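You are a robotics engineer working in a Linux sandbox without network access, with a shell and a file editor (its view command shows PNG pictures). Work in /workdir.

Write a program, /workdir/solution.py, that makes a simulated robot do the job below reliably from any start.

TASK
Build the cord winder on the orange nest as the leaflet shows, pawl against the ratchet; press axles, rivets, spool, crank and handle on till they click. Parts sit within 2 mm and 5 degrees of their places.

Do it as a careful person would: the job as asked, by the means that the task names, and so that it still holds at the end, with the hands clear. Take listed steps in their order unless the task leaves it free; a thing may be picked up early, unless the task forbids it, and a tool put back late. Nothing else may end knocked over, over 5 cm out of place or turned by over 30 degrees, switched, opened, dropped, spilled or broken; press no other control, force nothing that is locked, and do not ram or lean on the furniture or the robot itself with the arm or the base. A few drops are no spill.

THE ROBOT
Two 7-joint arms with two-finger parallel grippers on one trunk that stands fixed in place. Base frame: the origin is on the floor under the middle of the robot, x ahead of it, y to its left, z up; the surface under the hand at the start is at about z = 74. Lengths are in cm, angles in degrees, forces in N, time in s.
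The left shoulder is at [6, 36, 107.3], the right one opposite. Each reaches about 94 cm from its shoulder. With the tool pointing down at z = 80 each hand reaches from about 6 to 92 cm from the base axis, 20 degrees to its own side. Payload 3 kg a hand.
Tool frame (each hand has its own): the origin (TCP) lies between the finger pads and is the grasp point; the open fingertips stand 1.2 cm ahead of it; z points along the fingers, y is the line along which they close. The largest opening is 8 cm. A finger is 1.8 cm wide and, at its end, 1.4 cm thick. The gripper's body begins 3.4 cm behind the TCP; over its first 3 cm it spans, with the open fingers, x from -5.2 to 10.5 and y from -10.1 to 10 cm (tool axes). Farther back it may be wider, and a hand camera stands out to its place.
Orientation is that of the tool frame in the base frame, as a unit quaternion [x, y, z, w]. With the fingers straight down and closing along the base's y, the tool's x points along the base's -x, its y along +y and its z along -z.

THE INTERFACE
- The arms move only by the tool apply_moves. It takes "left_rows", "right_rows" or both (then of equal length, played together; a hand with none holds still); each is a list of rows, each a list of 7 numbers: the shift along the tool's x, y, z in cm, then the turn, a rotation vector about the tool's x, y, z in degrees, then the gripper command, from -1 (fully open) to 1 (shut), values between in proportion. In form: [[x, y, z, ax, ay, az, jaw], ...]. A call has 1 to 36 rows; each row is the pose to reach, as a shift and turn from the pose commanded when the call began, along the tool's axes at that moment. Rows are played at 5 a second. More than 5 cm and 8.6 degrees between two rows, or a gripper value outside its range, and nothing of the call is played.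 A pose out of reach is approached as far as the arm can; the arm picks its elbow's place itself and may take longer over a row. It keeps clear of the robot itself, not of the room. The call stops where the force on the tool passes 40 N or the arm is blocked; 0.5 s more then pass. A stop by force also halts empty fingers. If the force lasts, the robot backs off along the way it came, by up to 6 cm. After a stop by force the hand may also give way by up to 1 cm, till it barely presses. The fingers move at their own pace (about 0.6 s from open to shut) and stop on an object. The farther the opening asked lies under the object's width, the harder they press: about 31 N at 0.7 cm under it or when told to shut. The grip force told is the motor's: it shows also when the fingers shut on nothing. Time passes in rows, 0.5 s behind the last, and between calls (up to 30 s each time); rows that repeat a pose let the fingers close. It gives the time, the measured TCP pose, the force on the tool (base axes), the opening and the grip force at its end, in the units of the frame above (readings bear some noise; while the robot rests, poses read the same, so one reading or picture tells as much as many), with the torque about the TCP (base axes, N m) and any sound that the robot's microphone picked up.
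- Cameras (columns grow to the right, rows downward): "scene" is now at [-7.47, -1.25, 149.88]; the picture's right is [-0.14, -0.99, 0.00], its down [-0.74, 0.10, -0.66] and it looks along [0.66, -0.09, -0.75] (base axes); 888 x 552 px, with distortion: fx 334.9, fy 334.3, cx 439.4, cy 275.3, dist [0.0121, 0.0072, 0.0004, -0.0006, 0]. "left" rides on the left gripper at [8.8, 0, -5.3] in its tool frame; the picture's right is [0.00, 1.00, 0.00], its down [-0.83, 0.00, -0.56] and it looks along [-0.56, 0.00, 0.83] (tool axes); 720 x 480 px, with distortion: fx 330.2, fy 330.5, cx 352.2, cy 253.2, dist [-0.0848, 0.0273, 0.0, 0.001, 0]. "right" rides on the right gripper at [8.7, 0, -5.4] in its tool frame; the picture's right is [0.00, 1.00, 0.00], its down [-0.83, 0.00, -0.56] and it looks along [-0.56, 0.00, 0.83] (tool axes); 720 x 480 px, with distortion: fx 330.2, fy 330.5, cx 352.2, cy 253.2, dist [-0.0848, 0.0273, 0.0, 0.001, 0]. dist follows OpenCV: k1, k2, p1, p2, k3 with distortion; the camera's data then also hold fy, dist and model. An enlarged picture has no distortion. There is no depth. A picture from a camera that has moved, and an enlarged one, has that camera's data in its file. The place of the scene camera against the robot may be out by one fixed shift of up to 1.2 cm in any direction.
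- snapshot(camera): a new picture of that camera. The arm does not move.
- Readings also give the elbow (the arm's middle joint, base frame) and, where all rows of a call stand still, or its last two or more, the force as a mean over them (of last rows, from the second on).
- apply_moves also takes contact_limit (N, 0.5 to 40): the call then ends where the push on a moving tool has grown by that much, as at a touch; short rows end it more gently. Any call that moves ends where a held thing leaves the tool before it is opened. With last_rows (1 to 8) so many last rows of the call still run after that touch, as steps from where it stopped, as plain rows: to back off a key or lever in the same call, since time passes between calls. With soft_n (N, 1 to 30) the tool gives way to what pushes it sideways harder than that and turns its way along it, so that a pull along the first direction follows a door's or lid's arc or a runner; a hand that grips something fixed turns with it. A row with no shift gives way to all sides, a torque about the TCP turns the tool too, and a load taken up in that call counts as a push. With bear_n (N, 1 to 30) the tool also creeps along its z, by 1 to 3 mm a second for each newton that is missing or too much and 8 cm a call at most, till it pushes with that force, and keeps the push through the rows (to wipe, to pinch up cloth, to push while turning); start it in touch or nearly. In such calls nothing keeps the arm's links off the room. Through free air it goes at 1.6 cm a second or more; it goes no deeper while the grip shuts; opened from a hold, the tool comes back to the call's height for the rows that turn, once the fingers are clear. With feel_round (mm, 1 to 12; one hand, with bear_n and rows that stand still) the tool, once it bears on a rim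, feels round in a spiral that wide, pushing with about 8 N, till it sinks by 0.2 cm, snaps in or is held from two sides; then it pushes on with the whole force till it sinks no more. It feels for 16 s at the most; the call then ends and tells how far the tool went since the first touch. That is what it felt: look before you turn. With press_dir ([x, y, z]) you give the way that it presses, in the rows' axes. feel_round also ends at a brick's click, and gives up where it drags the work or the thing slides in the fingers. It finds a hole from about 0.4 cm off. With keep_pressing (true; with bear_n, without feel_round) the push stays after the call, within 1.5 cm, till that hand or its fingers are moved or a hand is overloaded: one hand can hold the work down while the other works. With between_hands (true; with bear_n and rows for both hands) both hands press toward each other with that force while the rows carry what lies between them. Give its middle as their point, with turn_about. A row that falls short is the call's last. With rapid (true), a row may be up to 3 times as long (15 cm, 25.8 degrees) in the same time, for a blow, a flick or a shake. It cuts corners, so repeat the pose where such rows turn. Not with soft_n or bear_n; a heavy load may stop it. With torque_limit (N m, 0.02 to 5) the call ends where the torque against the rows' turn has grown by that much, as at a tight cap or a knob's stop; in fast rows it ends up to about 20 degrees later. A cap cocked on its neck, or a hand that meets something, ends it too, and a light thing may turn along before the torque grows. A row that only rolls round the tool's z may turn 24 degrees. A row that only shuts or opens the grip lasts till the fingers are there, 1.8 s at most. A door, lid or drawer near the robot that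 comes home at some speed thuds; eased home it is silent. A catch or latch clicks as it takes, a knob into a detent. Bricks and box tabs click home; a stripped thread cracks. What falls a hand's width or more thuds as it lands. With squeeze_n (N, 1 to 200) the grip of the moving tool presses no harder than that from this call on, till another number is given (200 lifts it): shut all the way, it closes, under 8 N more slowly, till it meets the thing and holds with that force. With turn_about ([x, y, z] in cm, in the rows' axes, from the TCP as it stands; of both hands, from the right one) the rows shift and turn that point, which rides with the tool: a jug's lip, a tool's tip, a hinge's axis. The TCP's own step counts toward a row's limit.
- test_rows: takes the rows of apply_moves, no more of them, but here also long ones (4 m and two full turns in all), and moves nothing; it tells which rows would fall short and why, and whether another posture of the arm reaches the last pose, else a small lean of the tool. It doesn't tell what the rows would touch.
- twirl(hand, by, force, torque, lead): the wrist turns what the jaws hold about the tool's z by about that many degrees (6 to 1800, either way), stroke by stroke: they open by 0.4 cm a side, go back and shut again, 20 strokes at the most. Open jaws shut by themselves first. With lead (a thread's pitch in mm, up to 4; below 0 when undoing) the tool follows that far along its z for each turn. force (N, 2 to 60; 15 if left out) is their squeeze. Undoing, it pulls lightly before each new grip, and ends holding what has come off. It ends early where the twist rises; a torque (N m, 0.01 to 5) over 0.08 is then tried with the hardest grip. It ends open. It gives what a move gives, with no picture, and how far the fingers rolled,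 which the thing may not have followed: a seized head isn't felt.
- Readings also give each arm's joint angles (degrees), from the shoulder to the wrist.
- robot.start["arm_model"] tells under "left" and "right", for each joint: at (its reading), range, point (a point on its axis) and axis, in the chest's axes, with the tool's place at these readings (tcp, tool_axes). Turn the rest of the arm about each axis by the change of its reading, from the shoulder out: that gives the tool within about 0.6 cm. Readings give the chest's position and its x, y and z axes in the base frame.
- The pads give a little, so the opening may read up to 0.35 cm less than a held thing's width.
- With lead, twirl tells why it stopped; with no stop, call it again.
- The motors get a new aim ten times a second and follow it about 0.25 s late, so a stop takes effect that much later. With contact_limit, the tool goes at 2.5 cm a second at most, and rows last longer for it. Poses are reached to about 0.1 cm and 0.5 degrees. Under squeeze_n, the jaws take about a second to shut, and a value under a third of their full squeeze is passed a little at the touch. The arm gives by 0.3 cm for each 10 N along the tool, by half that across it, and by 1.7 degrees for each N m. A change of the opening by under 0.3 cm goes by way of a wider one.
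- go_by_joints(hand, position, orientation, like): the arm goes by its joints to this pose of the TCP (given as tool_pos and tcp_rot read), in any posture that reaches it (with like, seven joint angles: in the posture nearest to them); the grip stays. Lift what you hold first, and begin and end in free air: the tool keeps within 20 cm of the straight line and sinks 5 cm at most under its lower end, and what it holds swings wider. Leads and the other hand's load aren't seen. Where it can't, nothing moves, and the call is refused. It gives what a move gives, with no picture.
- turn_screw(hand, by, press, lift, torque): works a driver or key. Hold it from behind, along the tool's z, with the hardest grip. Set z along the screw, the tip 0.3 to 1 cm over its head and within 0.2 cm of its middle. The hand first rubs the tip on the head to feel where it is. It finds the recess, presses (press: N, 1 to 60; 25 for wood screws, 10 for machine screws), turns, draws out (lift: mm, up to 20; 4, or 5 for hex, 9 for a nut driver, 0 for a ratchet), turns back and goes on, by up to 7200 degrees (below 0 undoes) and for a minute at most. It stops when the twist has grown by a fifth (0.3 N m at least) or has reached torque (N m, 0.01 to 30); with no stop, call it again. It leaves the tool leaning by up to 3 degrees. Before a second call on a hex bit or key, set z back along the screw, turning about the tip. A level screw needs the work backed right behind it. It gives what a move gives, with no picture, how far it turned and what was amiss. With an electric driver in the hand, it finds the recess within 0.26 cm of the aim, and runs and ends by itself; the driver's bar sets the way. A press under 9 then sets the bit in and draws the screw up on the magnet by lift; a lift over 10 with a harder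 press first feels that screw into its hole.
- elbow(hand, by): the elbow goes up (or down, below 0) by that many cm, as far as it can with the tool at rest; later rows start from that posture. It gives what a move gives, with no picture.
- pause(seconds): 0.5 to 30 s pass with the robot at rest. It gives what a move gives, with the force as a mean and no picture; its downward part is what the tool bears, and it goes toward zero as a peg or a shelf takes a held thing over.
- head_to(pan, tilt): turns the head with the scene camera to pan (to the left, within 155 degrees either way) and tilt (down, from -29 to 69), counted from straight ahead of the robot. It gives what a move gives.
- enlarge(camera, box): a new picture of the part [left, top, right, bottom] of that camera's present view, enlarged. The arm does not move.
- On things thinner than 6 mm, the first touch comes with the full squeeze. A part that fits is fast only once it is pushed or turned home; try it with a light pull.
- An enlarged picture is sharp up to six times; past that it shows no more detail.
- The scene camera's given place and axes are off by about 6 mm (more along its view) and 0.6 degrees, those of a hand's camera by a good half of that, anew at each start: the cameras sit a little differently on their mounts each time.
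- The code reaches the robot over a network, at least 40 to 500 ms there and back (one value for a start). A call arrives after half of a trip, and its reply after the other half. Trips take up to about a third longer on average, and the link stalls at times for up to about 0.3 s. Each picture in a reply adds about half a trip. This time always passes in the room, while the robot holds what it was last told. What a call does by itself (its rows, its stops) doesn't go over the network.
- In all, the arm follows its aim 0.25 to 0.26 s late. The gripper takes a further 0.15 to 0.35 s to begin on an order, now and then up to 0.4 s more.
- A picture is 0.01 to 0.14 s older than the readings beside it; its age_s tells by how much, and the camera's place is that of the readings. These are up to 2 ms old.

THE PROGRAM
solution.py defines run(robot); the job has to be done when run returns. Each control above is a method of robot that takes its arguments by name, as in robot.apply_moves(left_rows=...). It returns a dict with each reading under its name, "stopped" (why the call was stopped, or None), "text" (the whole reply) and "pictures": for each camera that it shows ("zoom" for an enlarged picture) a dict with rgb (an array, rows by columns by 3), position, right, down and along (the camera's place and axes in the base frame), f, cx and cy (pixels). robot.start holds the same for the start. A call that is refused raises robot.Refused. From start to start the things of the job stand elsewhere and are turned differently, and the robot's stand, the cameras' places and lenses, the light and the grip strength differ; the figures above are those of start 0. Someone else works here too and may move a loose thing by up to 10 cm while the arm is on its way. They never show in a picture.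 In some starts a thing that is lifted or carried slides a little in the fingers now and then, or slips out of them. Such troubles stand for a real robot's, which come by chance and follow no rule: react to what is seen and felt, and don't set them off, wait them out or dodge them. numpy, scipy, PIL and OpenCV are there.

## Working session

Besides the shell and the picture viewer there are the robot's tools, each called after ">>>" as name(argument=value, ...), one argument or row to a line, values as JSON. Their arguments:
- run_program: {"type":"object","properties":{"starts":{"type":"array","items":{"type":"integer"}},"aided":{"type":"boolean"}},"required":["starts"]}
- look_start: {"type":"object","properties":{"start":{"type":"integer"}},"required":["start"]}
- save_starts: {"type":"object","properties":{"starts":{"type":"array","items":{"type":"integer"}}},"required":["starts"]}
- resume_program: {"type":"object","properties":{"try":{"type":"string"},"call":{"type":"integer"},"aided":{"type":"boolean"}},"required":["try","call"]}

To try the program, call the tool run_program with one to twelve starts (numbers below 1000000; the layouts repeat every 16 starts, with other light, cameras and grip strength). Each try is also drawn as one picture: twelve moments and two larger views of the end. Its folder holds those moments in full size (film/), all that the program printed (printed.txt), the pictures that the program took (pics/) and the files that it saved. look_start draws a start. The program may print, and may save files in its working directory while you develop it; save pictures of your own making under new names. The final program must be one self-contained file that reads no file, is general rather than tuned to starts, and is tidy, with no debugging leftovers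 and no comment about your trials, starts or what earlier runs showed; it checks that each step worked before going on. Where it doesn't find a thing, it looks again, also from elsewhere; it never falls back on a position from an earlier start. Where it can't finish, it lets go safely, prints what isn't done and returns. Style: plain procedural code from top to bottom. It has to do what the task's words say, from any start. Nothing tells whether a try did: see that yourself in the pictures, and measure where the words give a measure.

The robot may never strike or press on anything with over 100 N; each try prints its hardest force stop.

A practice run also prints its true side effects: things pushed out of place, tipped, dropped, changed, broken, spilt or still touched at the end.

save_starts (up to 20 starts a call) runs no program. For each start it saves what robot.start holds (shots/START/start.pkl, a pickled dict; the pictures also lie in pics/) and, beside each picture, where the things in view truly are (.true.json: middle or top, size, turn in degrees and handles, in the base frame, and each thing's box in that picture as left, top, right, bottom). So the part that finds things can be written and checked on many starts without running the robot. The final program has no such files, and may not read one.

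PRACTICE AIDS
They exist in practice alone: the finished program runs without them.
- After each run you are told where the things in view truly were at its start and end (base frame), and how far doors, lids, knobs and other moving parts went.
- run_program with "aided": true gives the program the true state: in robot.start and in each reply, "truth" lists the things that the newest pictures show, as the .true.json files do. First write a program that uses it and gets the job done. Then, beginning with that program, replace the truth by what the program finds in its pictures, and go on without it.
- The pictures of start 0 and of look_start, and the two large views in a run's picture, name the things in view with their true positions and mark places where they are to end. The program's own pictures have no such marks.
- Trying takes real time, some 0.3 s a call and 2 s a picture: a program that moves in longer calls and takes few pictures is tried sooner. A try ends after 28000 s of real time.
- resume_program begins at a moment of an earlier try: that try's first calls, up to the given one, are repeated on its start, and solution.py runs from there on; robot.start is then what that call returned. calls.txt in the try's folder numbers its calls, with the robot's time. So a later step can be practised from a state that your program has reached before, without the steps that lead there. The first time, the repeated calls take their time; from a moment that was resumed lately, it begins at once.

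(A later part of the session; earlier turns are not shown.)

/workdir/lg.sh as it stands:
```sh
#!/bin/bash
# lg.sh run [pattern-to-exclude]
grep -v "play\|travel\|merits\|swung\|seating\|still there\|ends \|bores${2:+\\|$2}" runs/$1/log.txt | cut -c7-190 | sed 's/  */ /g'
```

View /workdir/pics/a.png

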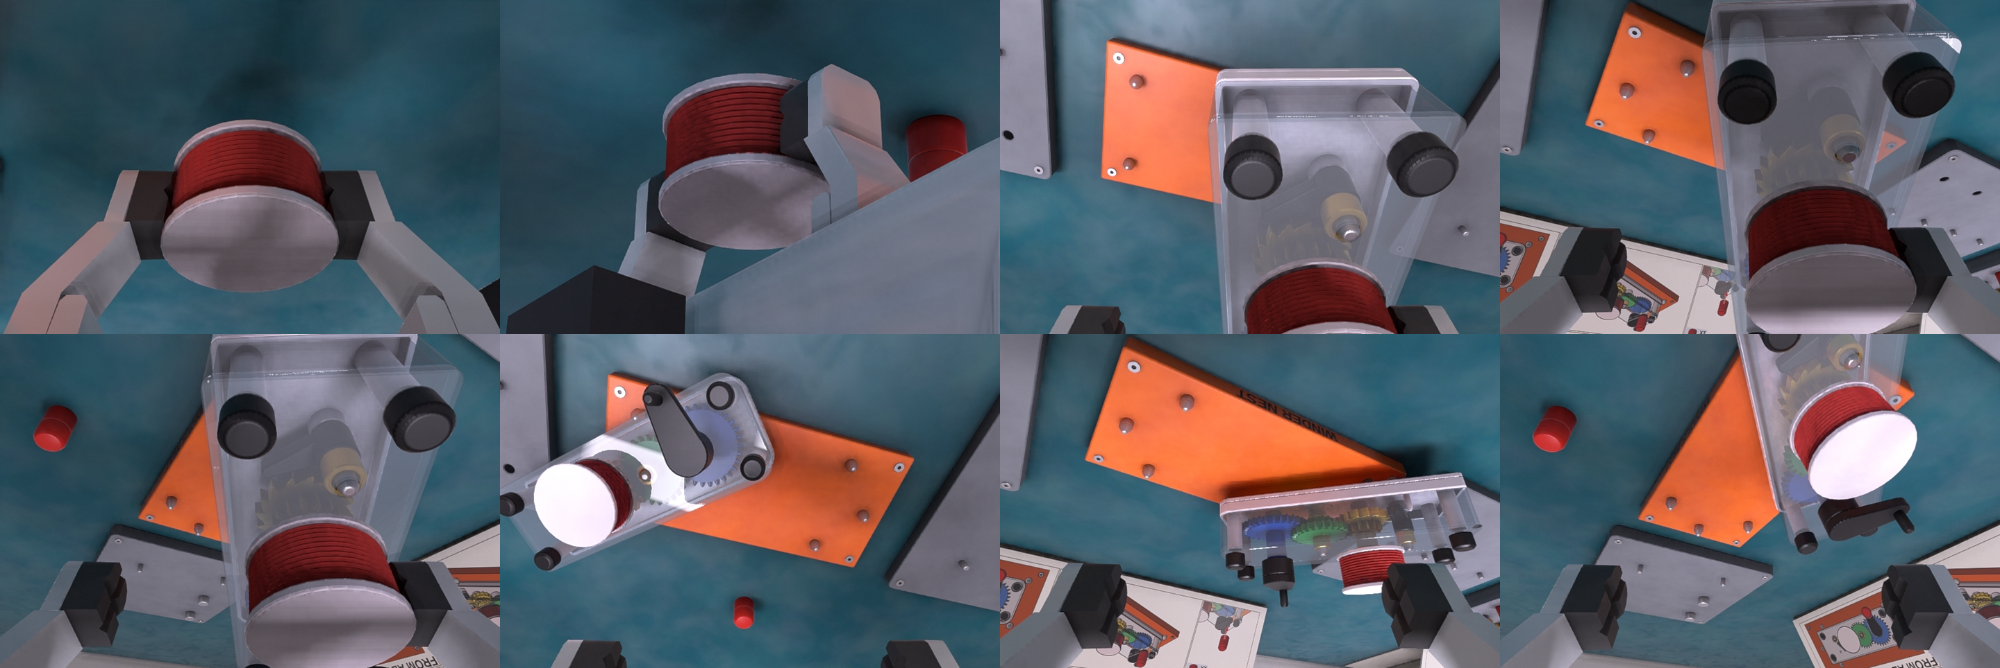

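View /workdir/runs/027_start41/film/10_2820s.png

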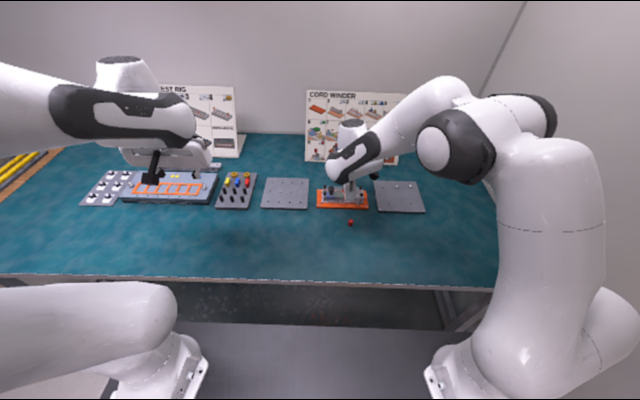

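```bash
cd /workdir; for r in runs/02[3-7]_start*; do echo $r; grep -A9 "MOUNTED spool" $r/log.txt | grep -v SITS | sed -n '2,5p' | cut -c1-150; grep -B1 "MOUNTED spool" $r/log.txt | head -1 | cut -c1-140; grep "PICK spool\|IN HAND spool" $r/log.txt | tail -2| cut -c1-140; done
```

```text
runs/023_start19
runs/023_start2
[ 138   185 v38] PICK spool right cost 0.45 w 4.4 lean 1 tip [0.   0.   0.35]
[ 156   212 v41] IN HAND spool score 0.81 moved(tool) [ 0.11   0.033 -0.059] [ 0.9 -2.1 -0.8] 
runs/024_start2
[1910  2047 v106] PICK spool right cost 0.45 w 4.4 lean 0 tip [0.   0.   0.35]
[1934  2074 v109] IN HAND spool score 0.87 moved(tool) [0.176 0.1   0.009] [ 1.5  3.4 -1.3] 
runs/025_start14
runs/025_start2
[ 232   185 v38] PICK spool right cost 0.44 w 4.4 lean 0 tip [0.   0.   0.35]
[ 251   210 v40] IN HAND spool score 0.81 moved(tool) [ 0.057  0.    -0.213] [0. 0. 0.] 
runs/025_start3
runs/025_start5
runs/025_start7
runs/025_start8
runs/026_start18
[ 285   179 v38] PICK spool right cost 0.45 w 4.4 lean 1 tip [-0.    0.    0.35]
[ 316   207 v40] IN HAND spool score 0.86 moved(tool) [ 0.086  0.043 -0.175] [-1.1  4.1  1.2] 
runs/026_start30
[2157  2411 v240] play right 2 {} [58.97, -0.31, 80.98] miss [-0.01  0.08  0.  ] F [0.4, 0.2, 0.7] w 5.15  
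[2158  2412 v240] play right 7 {} [58.95, -0.54, 84.53] miss [ 0.04 -0.02  0.06] F [-0.2, 0.3, 0.4] w 5.15  
[2159  2414 v240] travel right [51.48, -19.32, 94.22] miss [-0.   -0.   -0.02] [ 20   0   0 140   1  37 -11] w 5.15  
[2160  2416 v240] travel right [43.97, -38.0, 104.07] miss [-0.03  0.    0.08] [ -2 -27   0 151   0  56  -2] w 5.15  
[2155  2409 v240] play right 4 {} [58.98, -0.39, 80.98] miss [-0.02 -0.01  0.04] F [-0.2, -1.5, 0.9] w 4.14  
[2089  2360 v237] PICK spool right cost 0.67 w 4.4 lean 0 tip [-0.   -0.    0.75]
[2109  2387 v240] IN HAND spool score 0.92 moved(tool) [-0.006  0.04  -0.039] [1.  3.7 0.1] 
runs/026_start35
[2243  2617 v210] play right 2 {} [59.07, -5.37, 80.54] miss [0.05 0.   0.  ] F [-0.2, -0.4, -0.4] w 5.12  
[2244  2619 v210] play right 8 {} [58.97, -5.42, 83.95] miss [-0.1  -0.04 -0.09] F [0.3, 0.0, -0.6] w 5.12  
[2246  2621 v210] travel right [60.67, -3.05, 91.78] miss [ 0.01 -0.    0.01] [  28   25    3  106   -1   47 -162] w 5.12  
[2246  2626 v210] play right 2 {} [60.66, -3.05, 91.77] miss [-0. -0.  0.] F [0.1, -0.3, 0.0] w 8.01  
[2240  2615 v210] play right 4 {} [59.02, -5.37, 80.54] miss [-0.02  0.05  0.08] F [0.3, 0.7, -0.3] w 4.13  
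[2168  2552 v207] PICK spool right cost 0.44 w 4.4 lean 0 tip [-0.    0.    0.35]
[2198  2587 v210] IN HAND spool score 0.9 moved(tool) [ 0.067  0.    -0.046] [0. 0. 0.] 
runs/026_start37
[2011  2152 v214] play right 2 {} [63.86, -0.38, 80.61] miss [ 0.    0.   -0.01] F [0.4, -0.8, -0.6] w 5.06  
[2012  2153 v214] play right 7 {} [63.67, -0.48, 84.08] miss [-0.    0.11 -0.02] F [0.3, -0.2, 0.3] w 5.06  
[2013  2156 v214] play right 1 {} [63.64, -0.63, 85.98] miss [-0.03 -0.04 -0.12] F [-0.6, -0.3, 0.0] w 5.06  
[2015  2157 v214] travel right [53.81, -19.23, 95.04] miss [-0.02  0.05 -0.03] [ 20   2  -1 136   0  39  -3] w 5.06  
[2009  2151 v214] play right 4 {} [63.86, -0.38, 80.62] miss [-0.    0.01 -0.04] F [0.1, -0.6, -0.1] w 4.05  
[1892  2074 v211] PICK spool right cost 0.47 w 4.4 lean 0 tip [-0.   -0.    0.35]
[1911  2100 v214] IN HAND spool score 0.87 moved(tool) [ 0.116  0.04  -0.119] [ 0.5  4.5 -0. ] 
runs/026_start39
runs/026_start40
[2465  2731 v233] play right 2 {} [63.88, -5.59, 80.6] miss [0. 0. 0.] F [-0.5, 0.1, -0.8] w 5.15  
[2466  2733 v233] play right 7 {} [63.7, -5.82, 84.24] miss [-0.18  0.04  0.15] F [-0.1, 0.2, 0.3] w 5.15  
[2467  2735 v233] play right 1 {} [63.7, -5.83, 86.1] miss [-0.18  0.03  0.01] F [-0.3, 0.4, 0.5] w 5.15  
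[2469  2736 v233] travel right [65.71, -3.11, 91.81] miss [ 0.06 -0.05  0.  ] [  26   32    2   95   -1   52 -165] w 5.15  
[2462  2731 v233] LOWER spool -0.01 True
[2264  2595 v230] PICK spool right cost 0.62 w 4.4 lean 0 tip [-0.    0.    0.35]
[2289  2634 v233] IN HAND spool score 0.88 moved(tool) [ 0.083  0.012 -0.023] [3.  2.7 0.8] 
runs/027_start32
[2409  2995 v248] play right 2 {} [59.05, -5.2, 80.58] miss [ 0.    0.   -0.01] F [-0.6, 0.4, -0.1] w 5.13  
[2410  2997 v248] play right 7 {} [59.04, -5.22, 84.05] miss [-0.   -0.02 -0.03] F [-0.5, 0.1, -0.3] w 5.13  
[2412  2999 v248] travel right [53.21, 2.3, 87.58] miss [-0.03  0.    0.07] [ 45  25  -4 114 -18  40 101] w 5.13  
[2412  3004 v248] play right 2 {} [53.23, 2.29, 87.57] miss [-0.01 -0.01  0.06] F [-0.2, 0.3, 0.3] w 8.01  
[2407  2993 v248] play right 4 {} [59.05, -5.2, 80.59] miss [0.02 0.03 0.05] F [-0.5, -0.5, -0.1] w 4.14  
[2350  2927 v245] PICK spool right cost 0.52 w 4.4 lean 0 tip [-0.    0.    0.35]
[2372  2965 v248] IN HAND spool score 0.95 moved(tool) [ 0.038 -0.     0.059] [0. 0. 0.] 
runs/027_start33
runs/027_start36
[1996  2329 v231] play right 2 {} [68.96, -10.37, 80.49] miss [0. 0. 0.] F [-0.7, 0.4, 0.1] w 5.12  
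[1996  2331 v231] play right 7 {} [68.36, -11.05, 83.82] miss [ 0.   -0.11 -0.07] F [-0.1, 0.1, -0.1] w 5.12  
[1997  2333 v231] play right 1 {} [68.41, -11.03, 85.76] miss [ 0.05 -0.09 -0.13] F [-1.0, -0.2, 0.6] w 5.12  
[1998  2334 v231] travel right [70.75, -8.01, 91.86] miss [0.02 0.02 0.03] [  20   36    3   87   -2   55 -170] w 5.12  
[1994  2328 v231] play right 4 {} [68.96, -10.37, 80.49] miss [-0.01 -0.02 -0.02] F [0.7, 0.3, 0.1] w 4.2  
[1943  2273 v228] PICK spool right cost 0.89 w 4.4 lean 15 tip [-0.06  0.23  0.33]
[1962  2304 v231] IN HAND spool score 0.94 moved(tool) [ 0.022 -0.018  0.043] [-0.1 -1.2 -0.6] 
runs/027_start41
[2220  2822 v295] play right 2 {} [64.05, -10.14, 80.74] miss [ 0.01 -0.01  0.01] F [0.2, 0.5, 0.5] w 5.11  
[2225  2824 v295] play right 8 {} [63.92, -9.95, 84.28] miss [-0.08  0.05  0.04] F [0.8, 0.0, -2.6] w 5.14  
[2238  2826 v295] travel right [65.63, -8.0, 91.76] miss [-0.05  0.02 -0.05] [  22   28    2  101   -1   49 -168] w 5.14  
[2240  2829 v295] play right 2 {} [65.66, -8.01, 91.74] miss [-0.02  0.01 -0.07] F [0.8, -0.3, -1.6] w 7.97  
[2217  2821 v295] play right 4 {} [64.04, -10.13, 80.73] miss [ 0.01 -0.04  0.04] F [-0.9, -0.3, -1.3] w 4.09  
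[2169  2772 v292] PICK spool right cost 0.44 w 4.4 lean 0 tip [-0.    0.    0.35]
[2187  2798 v295] IN HAND spool score 0.95 moved(tool) [ 0.025 -0.019  0.126] [-1.  -2.4  1. ] 
runs/027_start45
[ 295   240 v41] PICK spool left cost 0.56 w 4.4 lean 0 tip [0.   0.   0.35]
[ 312   265 v43] IN HAND spool score 0.96 moved(tool) [-0.005  0.021  0.074] [ 0.8 -2.8 -1.7] 
runs/027_start47
[2125  2720 v255] play right 2 {} [59.05, -0.3, 80.75] miss [0. 0. 0.] F [0.2, -0.6, 0.4] w 5.08  
[2126  2721 v255] play right 8 {} [59.0, -0.3, 84.26] miss [-0.05 -0.    0.01] F [0.3, -0.9, -0.7] w 5.08  
[2127  2724 v255] travel right [51.45, -19.18, 94.11] miss [-0.04 -0.06 -0.01] [ 21   0  -1 139  -1  40 -23] w 5.08  
[2128  2726 v255] travel right [43.98, -37.99, 104.02] miss [-0.02  0.01  0.01] [ -2 -27   0 151   0  56  -3] w 5.08  
[2123  2718 v255] play right 4 {} [59.05, -0.3, 80.75] miss [0.03 0.02 0.  ] F [-1.1, -0.5, 0.6] w 4.15  
[2072  2659 v252] PICK spool right cost 0.53 w 4.4 lean 0 tip [-0.   -0.    0.55]
[2092  2690 v255] IN HAND spool score 0.96 moved(tool) [-0.011  0.     0.026] [0. 0. 0.] 
```

```bash
cd /workdir && cat src/15_shapes.py
```

```text
# ---------------------------------------------------------------- shapes, as lists of convex pieces

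def lathe(*profile, at=(0, 0), sides=32):
    """A convex round piece from (radius, height) pairs."""
    angles = np.arange(sides) * 2 * np.pi / sides
    return np.vstack([np.c_[at[0] + r * np.cos(angles), at[1] + r * np.sin(angles), np.full(sides, z)]
                      for r, z in profile])


def rod(radius, low, high, at=(0, 0), sides=32):
    return lathe((radius, low), (radius, high), at=at, sides=sides)


def prism(corners, low, high):
    return np.array([[x, y, z] for z in (low, high) for x, y in corners], float)


def block(xs, ys, zs):
    return np.array([[x, y, z] for x in xs for y in ys for z in zs], float)


def teeth(count, phase, tooth):
    return [apply(spin(phase + 360 * k / count), tooth) for k in range(count)]


def cog(pitch_radius, low, high):
    flank = [(-0.2, 0.11), (0, 0.1), (0.13, 0.04)]
    return np.vstack([prism([(pitch_radius + r, side * w) for r, w in flank for side in (-1, 1)], low + 0.1, high - 0.1),
                      prism([(pitch_radius - 0.2, 0), (pitch_radius + 0.11, 0)], low, high)])


def shell(high):
    """The outline of the case and of its cover."""
    return np.vstack([rod(r, 0, high, (side * (8 - r), end * (2.9 - r)), 16)
                      for side, r in ((-1, 1.1), (1, 0.3)) for end in (-1, 1)])


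def skin(pieces, spacing):
    """Points spread over the faces of convex pieces."""
    points = []
    for piece in pieces:
        for a, b, c in piece[ConvexHull(piece).simplices]:
            count = int(np.ceil(max(map(np.linalg.norm, (b - a, c - a, c - b))) / spacing * 1.3))
            i, j = np.tril_indices(count + 1)
            points.append(a + np.outer(i - j, b - a) / count + np.outer(j, c - a) / count)
    points = np.vstack(points)
    return points[np.unique(np.floor(points / spacing * 1.5), axis=0, return_index=True)[1]]


BOSSES = [(-4.4, 0), (-1.23, 0), (1.81, 0), (4.6, -0.8)]
POSTS = [(-7, 1.9), (7, 1.9), (-7, -1.9), (7, -1.9)]
HOLES = [(at, 0.75 - 0.4 * (k % 2)) for k, at in enumerate(BOSSES)] + [(at, 0.27) for at in POSTS]
CRANK_PIN = (0, -2.9)
SHAFT = lathe((0.7, 0.6), (0.7, 3.6), (0.62, 3.7))
SHAPE = {
    "case": [shell(1.0), rod(0.17, 0.2, 1.75, (4.65, 1.15), 8)] + [rod(0.5, 0.2, 3.4, at) for at in POSTS],
    "cover": [shell(2.7)],
    "axle": [lathe((0.21, 0), (0.3, 0.12), (0.3, 3.27), (0.2, 3.42), sides=16), rod(0.55, 0.7, 0.85)],
    "rivet": [lathe((0.14, 0), (0.22, 0.1), (0.22, 1.0), sides=16), lathe((0.64, 1.0), (0.64, 1.75), (0.48, 1.9))],
    "blue": [lathe((2.2, 0), (2.3, 0.1), (2.3, 0.5), (2.2, 0.6)), SHAFT],
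    "yellow": [rod(1.7, 0, 0.6), rod(1.13, 0.6, 1.28), SHAFT],
    "green": [rod(0.98, 0.03, 0.7), lathe((1.9, 0.7), (2.0, 0.8), (2.0, 1.2), (1.9, 1.3))],
    "pawl": [rod(0.65, 0, 1.3), np.vstack([rod(0.46, 0.03, 0.56), rod(0.22, 0.03, 0.56, (-0.93, 2.07), 12)]),
             prism([(-1.43, 1.68), (-1.43, 1.73), (-1.1, 2.0), (-1.0, 1.7)], 0.03, 0.56)],
    "spacer": [rod(0.6, 0, 0.8)],
    "crank": [rod(1.08, 0, 1.58), np.vstack([rod(1.08, 1.12, 1.58), rod(0.64, 1.12, 1.58, CRANK_PIN)]),
              lathe((0.28, 1.58), (0.28, 2.55), (0.17, 2.8), at=CRANK_PIN, sides=16)],
    "spool": [rod(1.0, 0, 0.1), rod(2.2, 0.1, 0.3), rod(2.07, 0.3, 2.2), rod(2.2, 2.2, 2.4)],
    "handle": [lathe((0.9, 0), (0.9, 2.1), (0.8, 2.27), (0.62, 2.39))],
}
TOOTHED = {
    "blue": [rod(2.06, 0, 0.6), SHAFT] + teeth(30, 0, cog(2.25, 0, 0.6)),
    "green": [rod(1.76, 0.7, 1.3), SHAPE["green"][0]] + teeth(26, 0, cog(1.95, 0.7, 1.3)),
    "yellow": [rod(1.45, 0, 0.6), *SHAPE["yellow"][1:]]
    + teeth(16, -2, prism([(1.8, -0.06), (1.79, 0.0), (1.34, 0.55), (1.4, -0.05)], 0, 0.6)),
}
PITCH = {"blue": 360 / 30, "green": 360 / 26, "yellow": 360 / 16}
COUNT = {"case": 1, "spool": 1, "blue": 1, "green": 1, "yellow": 1, "handle": 1, "spacer": 2, "cover": 1,
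         "crank": 1, "pawl": 1, "rivet": 4, "axle": 4}
COLOUR = {"blue": "blue", "green": "green", "yellow": "yellow", "spacer": "yellow", "handle": "red", "spool": "spool",
          "case": "plain", "axle": "steel", "rivet": "plain", "pawl": "plain", "crank": "plain", "cover": "clear"}
MIDDLE = {kind: np.array(point, float) for kind, point in {
    "case": (0, 0, 0.7), "cover": (0, 0, 1.35), "axle": (0, 0, 1.55), "rivet": (0, 0, 1.3), "blue": (0, 0, 0.9),
    "yellow": (0, 0, 1.15), "green": (0, 0, 0.85), "pawl": (-0.22, 0.45, 0.5), "spacer": (0, 0, 0.4),
    "crank": (0, -0.7, 1.05), "spool": (0, 0, 1.25), "handle": (0, 0, 1.2)}.items()}
SIZE = {kind: np.linalg.norm(np.vstack(SHAPE[kind]) - MIDDLE[kind], axis=1).max() for kind in SHAPE}
SKIN = {kind: skin(SHAPE[kind], 0.15 + 0.012 * SIZE[kind]) for kind in SHAPE}
SKIN["case"][(abs(SKIN["case"] - [0, 0, 1]) < [7.5, 2.6, 0.01]).all(1), 2] = 0.2
SKIN["case"] = np.vstack([SKIN["case"], skin([rod(0.62, 0.2, 1.0, at, 16) for at in BOSSES], 0.2)])
HEIGHT = {kind: np.vstack(SHAPE[kind])[:, 2].max() for kind in SHAPE}
BORE = {"spool": 0.7, "handle": 0.3}
ROUND = set(SHAPE) - {"case", "cover", "pawl", "crank"}
SLIM = ("axle", "rivet", "spacer", "handle")

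# The bench's fixture, in the frame of the nest.
NEST = block((-10, 10), (-4.8, 4.8), (-PLATE, 0))
TRAYS = [block(xs, (-6, 11), (-PLATE, 0)) for xs in ((-31.5, -13.5), (13.5, 31.5))]
OTHER_KIT = [block((-70, -36), (-7, 13), (-PLATE, 0)), block((-70, -37.6), (-5, 12), (0, 2.6)),
             block((-70, -53), (12, 20), (-PLATE, 2.6))]
PINS = [lathe((0.4, 0), (0.4, 0.35), (0.1, 0.85), at=at, sides=12)
        for at in ((-8, 3), (-8, -3), (6, 3.35), (6, -3.35), (8.45, 0))] \
    + [rod(0.26, 0, 0.42, (-28.8 + 4.2 * k, 2.5), 12) for k in range(4)] \
    + [rod(0.26, 0, 0.8, at, 12) for at in ((16.8, 6.6), (18.1, -2), (26.6, -2))] \
    + [rod(0.62, 0, 0.7, at, 12) for at in ((22.5, 7.05), (28.2, 7.8))]
MARKS = [rod(0.33, 0, 0.08, at[:2], 12) for at in SCREWS] \
    + [rod(0.33, 0, 0.08, (side * x, y), 12) for side in (-1, 1) for x in (14.3, 30.7) for y in (-5.2, 10.2)] \
    + [rod(0.36, 0, 0, (-28.8 + 4.2 * k, y), 12) for k in range(4) for y in (-3, 8)]
LEAFLET_LEAN = 27
OTHER_LEAFLET = shift(-67.5, 24, -PLATE) @ turn([-LEAFLET_LEAN, 0, 0])

# The gripper, in the frame of the tool: one finger with its pad at y = 0, and the body.
PAD = np.array([(side * (0.45 + 0.45 * np.cos(a)), TIP - 0.45 + 0.45 * np.sin(a))
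                for side in (-1, 1) for a in np.radians([0, 22, 45, 68, 90])] + [(-0.9, -0.9), (0.9, -0.9)])
FINGER = [np.array([(x, y, z) for x, z in PAD for y in (0, 1.42)]), block((-1.05, 1.05), (0.3, 2.1), (-1.7, -0.9)),
          block((-1.05, 1.05), (0.6, 2.7), (-3.4, -1.7))]
BODY = [block((-2.2, 2.2), (-10.1, 10.1), (-6.4, -3.4)), block((-3.3, 3.3), (-10.4, 10.4), (-13, -6.4)),
        block((-5.2, 0), (-1.7, 1.7), (-8, -3.4)), block((5.5, 10.5), (-2.2, 2.2), (-9, -3.4)),
        block((0, 7), (-1.2, 1.2), (-11, -6)), block((-5.5, 5.5), (-8, 8), (-26, -13))]
FINGER_SKIN = np.vstack([[(x, y, z) for x, z in np.vstack([PAD, [(x, z) for x in (-0.9, 0.9) for z in (-0.35, 0.2)],
                                                           [(-0.15, TIP), (0.15, TIP)]]) for y in np.linspace(0, 1.42, 6)],
                         skin(FINGER[1:], 1.1)])
BODY_SKIN = np.vstack(BODY + [skin(BODY[:-1], 2.2), skin(BODY[-1:], 5)])


def fingers(points, opening):
    return [(points + [0, opening / 2, 0]) * [1, side, 1] for side in (-1, 1)]


def gripper_skin(opening):
    return np.vstack(fingers(FINGER_SKIN, opening) + [BODY_SKIN])


def middle_of(part):
    return apply(part["pose"], MIDDLE[part["kind"]])


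def tilt_of(pose):
    return angle_between(pose[:3, 2], UP)
```

```bash
cd /workdir && python3 - <<'E'
import glob,os,cv2,numpy as np
d='runs/027_start41/pics/'
out=[]
for n,box in (('1964',(0.55,0.5,1,1)),('1964',(0.0,0.5,0.45,1)),('1931',(0.5,0.35,0.95,0.85)),('1932',(0.42,0.15,0.87,0.65))):
    im=cv2.imread(d+n+'_zoom.png');h,w=im.shape[:2]
    c=im[int(box[1]*h):int(box[3]*h),int(box[0]*w):int(box[2]*w)]
    c=np.uint8(255*(c/255.)**0.55)
    out.append(cv2.resize(c,(900,667),interpolation=cv2.INTER_CUBIC))
cv2.imwrite('pics/a.png',np.vstack([np.hstack(out[:2]),np.hstack(out[2:])]))
E
```

```text
(no output)
```

View /workdir/pics/a.png

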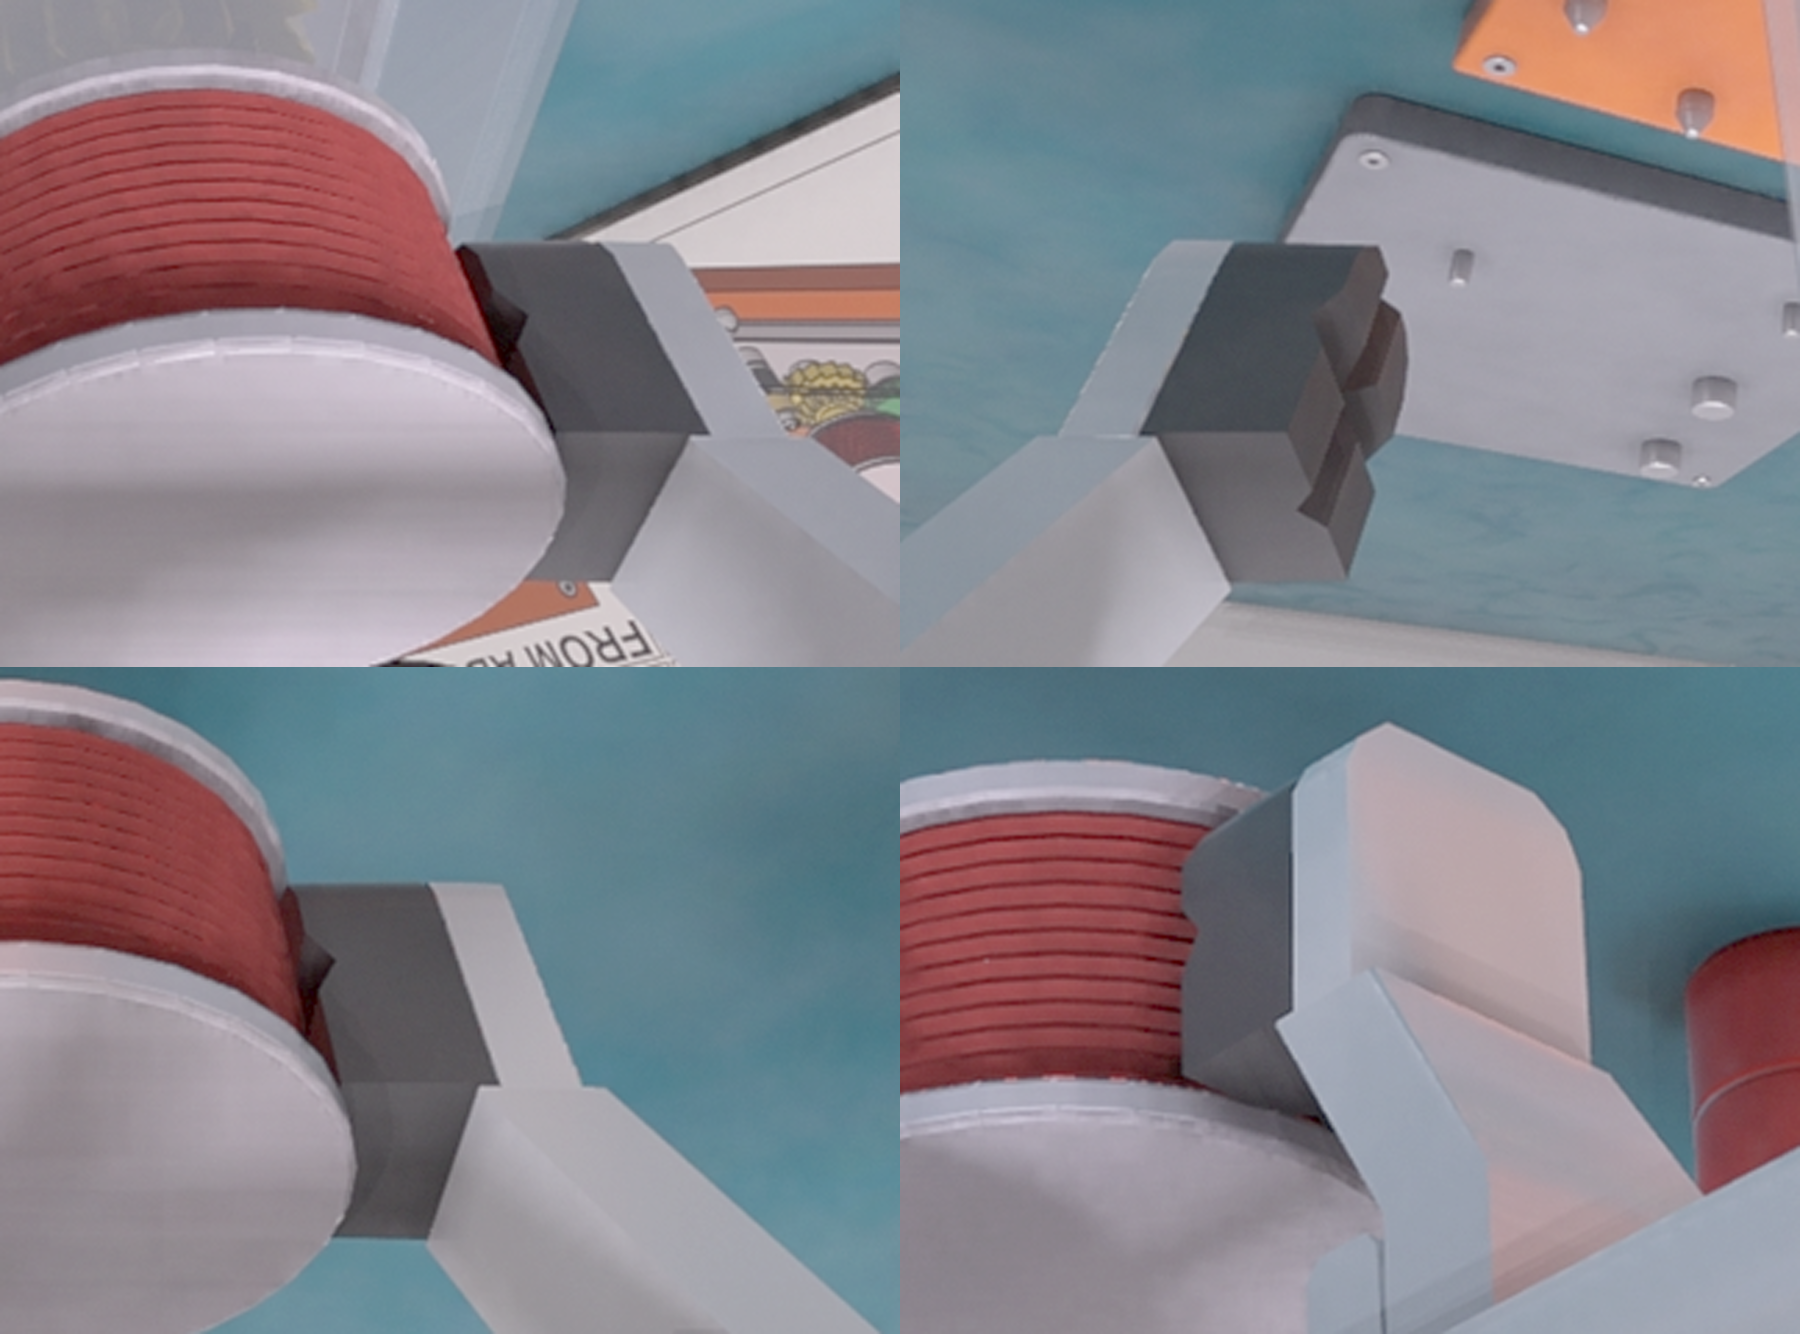

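```bash
cd /workdir && grep -n CHECKP runs/027_start33/log.txt | cut -c1-80 | tail -4; ./lg.sh 027_start33 "sink\|press\|RSS\|calib" | cut -c1-140 | awk '/CHECKPOINT s15/{f=1} f' | head -70
```

```text
2064:[2285  3248 v327] CHECKPOINT s13 call 2034
2126:[2359  3337 v336] CHECKPOINT s14 call 2091
2192:[2439  3431 v345] CHECKPOINT s15 call 2153
3708:[4762  5461 v487] CHECKPOINT crash call 3468
 3431 v345] CHECKPOINT s15 call 2153
 3453 v348] LOCATE crank 0.81 [ 70.96 -29.87 75.08] 90 
 3453 v348] PICK crank right cost 4.53 w 4.66 lean 15 tip [-0.24 -1.28 0.94]
 3474 v349] TROUBLE Trouble('the crank slipped out of the fingers') 
 3499 v352] FOUND spool 0.99 handle 0.99 crank MISSING
 3570 v368] FOUND spool 0.99 handle 0.98 crank 0.89
 3594 v371] LOCATE crank 0.82 [ 71.15 -29. 75.08] 90 
 3594 v371] PICK crank right cost 4.15 w 4.66 lean 15 tip [-0.43 -1.31 1.08]
 3631 v374] IN HAND crank score 0.95 moved(tool) [-0.012 -0.085 -0.06 ] [-0.3 -0. 0.1] 
 3631 v374] SET DOWN crank 2.56 [45.2 0.4 76. ]
 3676 v377] LOCATE crank 0.84 [45.8 1.35 74.45] 25 
 3676 v377] PICK crank right cost 1.49 w 2.16 lean 10 tip [-0. -0.12 0.27]
 3702 v378] TROUBLE Trouble('the crank slipped out of the fingers') 
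 3725 v381] FOUND spool 0.99 handle 0.98 crank 0.84
 3750 v384] LOCATE crank 0.62 [44.13 -2.11 74. ] 0 
 3750 v384] PICK crank left cost 1.15 w 2.16 lean 0 tip [0. 0. 0.25]
 3778 v387] IN HAND crank score 0.91 moved(tool) [ 0.335 0.026 -0.311] [-1.6 3.8 1.9] 
 3778 v387] SET DOWN crank 0.81 [46. 0.9 75.3]
 3811 v390] LOCATE crank 0.6 [45.92 0.88 74. ] 0 
 3811 v390] PICK crank left cost 1.19 w 2.16 lean 0 tip [0. 0. 0.25]
 3841 v393] IN HAND crank score 0.91 moved(tool) [ 0.278 -0.019 -0.326] [2. 4.7 3.2] 
 3841 v393] SET DOWN crank 0.87 [45.9 0.7 75.4]
 3877 v396] LOCATE crank 0.58 [45.84 0.69 74. ] 0 
 3877 v396] PICK crank left cost 1.16 w 2.16 lean 0 tip [0. 0. 0.25]
 3905 v399] IN HAND crank score 0.9 moved(tool) [ 0.283 -0.017 -0.231] [-3.1 4.3 -3.3] 
 3905 v399] SET DOWN crank 0.75 [46. 0.9 75.4]
 3940 v402] LOCATE crank 0.6 [45.86 0.8 74. ] 0 
 3940 v402] PICK crank left cost 1.18 w 2.16 lean 0 tip [0. 0. 0.25]
 3966 v405] IN HAND crank score 0.9 moved(tool) [ 0.235 -0.065 -0.376] [1.5 4.4 2.8] 
 3993 v405] LOWER crank 0.98 False
 4016 v405] LOWER crank 0.86 False
 4031 v405] LOWER crank 1.01 False
 4054 v405] LOWER crank 0.88 False
 4069 v405] LOWER crank 1.06 False
 4085 v405] LOWER crank 0.99 False
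 4108 v405] LOWER crank 0.92 False
 4119 v407] IN HAND crank score 0.9 moved(tool) [-0.011 0.032 0.001] [ 0. -0. 0.3] 
 4146 v407] LOWER crank 0.95 False
 4166 v407] LOWER crank 0.87 False
 4181 v407] LOWER crank 1.02 False
 4205 v407] LOWER crank 0.91 False
 4218 v407] LOWER crank 1.0 False
 4234 v407] LOWER crank 0.95 False
 4248 v407] LOWER crank 0.94 False
 4259 v409] IN HAND crank score 0.9 moved(tool) [0.013 0.007 0.017] [ 0. -0. 0.1] 
 4259 v409] SET DOWN crank 0.88 [45.8 0.7 75.4]
 4295 v412] LOCATE crank 0.59 [45.77 0.75 74. ] 0 
 4295 v412] PICK crank left cost 1.17 w 2.16 lean 0 tip [0. 0. 0.25]
 4323 v415] IN HAND crank score 0.9 moved(tool) [ 0.271 -0.099 -0.246] [ 0.1 3. -3.8] 
 4323 v415] SET DOWN crank 0.66 [45.9 0.9 75.3]
 4356 v418] LOCATE crank 0.61 [45.89 0.8 74. ] 0 
 4356 v418] PICK crank left cost 1.18 w 2.16 lean 0 tip [0. 0. 0.25]
 4384 v421] IN HAND crank score 0.91 moved(tool) [ 0.259 -0.035 -0.358] [1.9 3.8 1.4] 
 4384 v421] SET DOWN crank 1.0 [45.9 0.7 75.4]
 4418 v424] LOCATE crank 0.58 [45.84 0.74 74. ] 0 
 4418 v424] PICK crank left cost 1.16 w 2.16 lean 0 tip [0. 0. 0.25]
 4445 v427] IN HAND crank score 0.89 moved(tool) [ 0.279 -0.122 -0.21 ] [-1. 3.8 -0.2] 
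 4445 v427] SET DOWN crank 0.45 [45.9 1. 75.3]
 4479 v430] LOCATE crank 0.61 [45.81 0.91 74. ] 0 
 4479 v430] PICK crank left cost 1.19 w 2.16 lean 0 tip [0. 0. 0.25]
 4506 v433] IN HAND crank score 0.9 moved(tool) [ 0.309 0.104 -0.21 ] [0.7 2.1 0. ] 
 4506 v433] SET DOWN crank 0.57 [45.9 0.8 75.4]
 4538 v436] LOCATE crank 0.58 [45.9 0.89 74. ] 0 
 4538 v436] PICK crank left cost 1.18 w 2.16 lean 0 tip [0. 0. 0.25]
 4567 v439] IN HAND crank score 0.9 moved(tool) [ 0.29 -0.056 -0.276] [ 0.4 3.9 -3.4] 
 4567 v439] SET DOWN crank 0.66 [45.9 0.9 75.3]
 4601 v442] LOCATE crank 0.59 [45.81 0.86 74. ] 0 
 4601 v442] PICK crank left cost 1.19 w 2.16 lean 0 tip [0. 0. 0.25]
 4631 v445] IN HAND crank score 0.9 moved(tool) [ 0.325 -0.035 -0.253] [0.2 3.6 4.8] 
 4659 v445] LOWER crank 0.95 False
```

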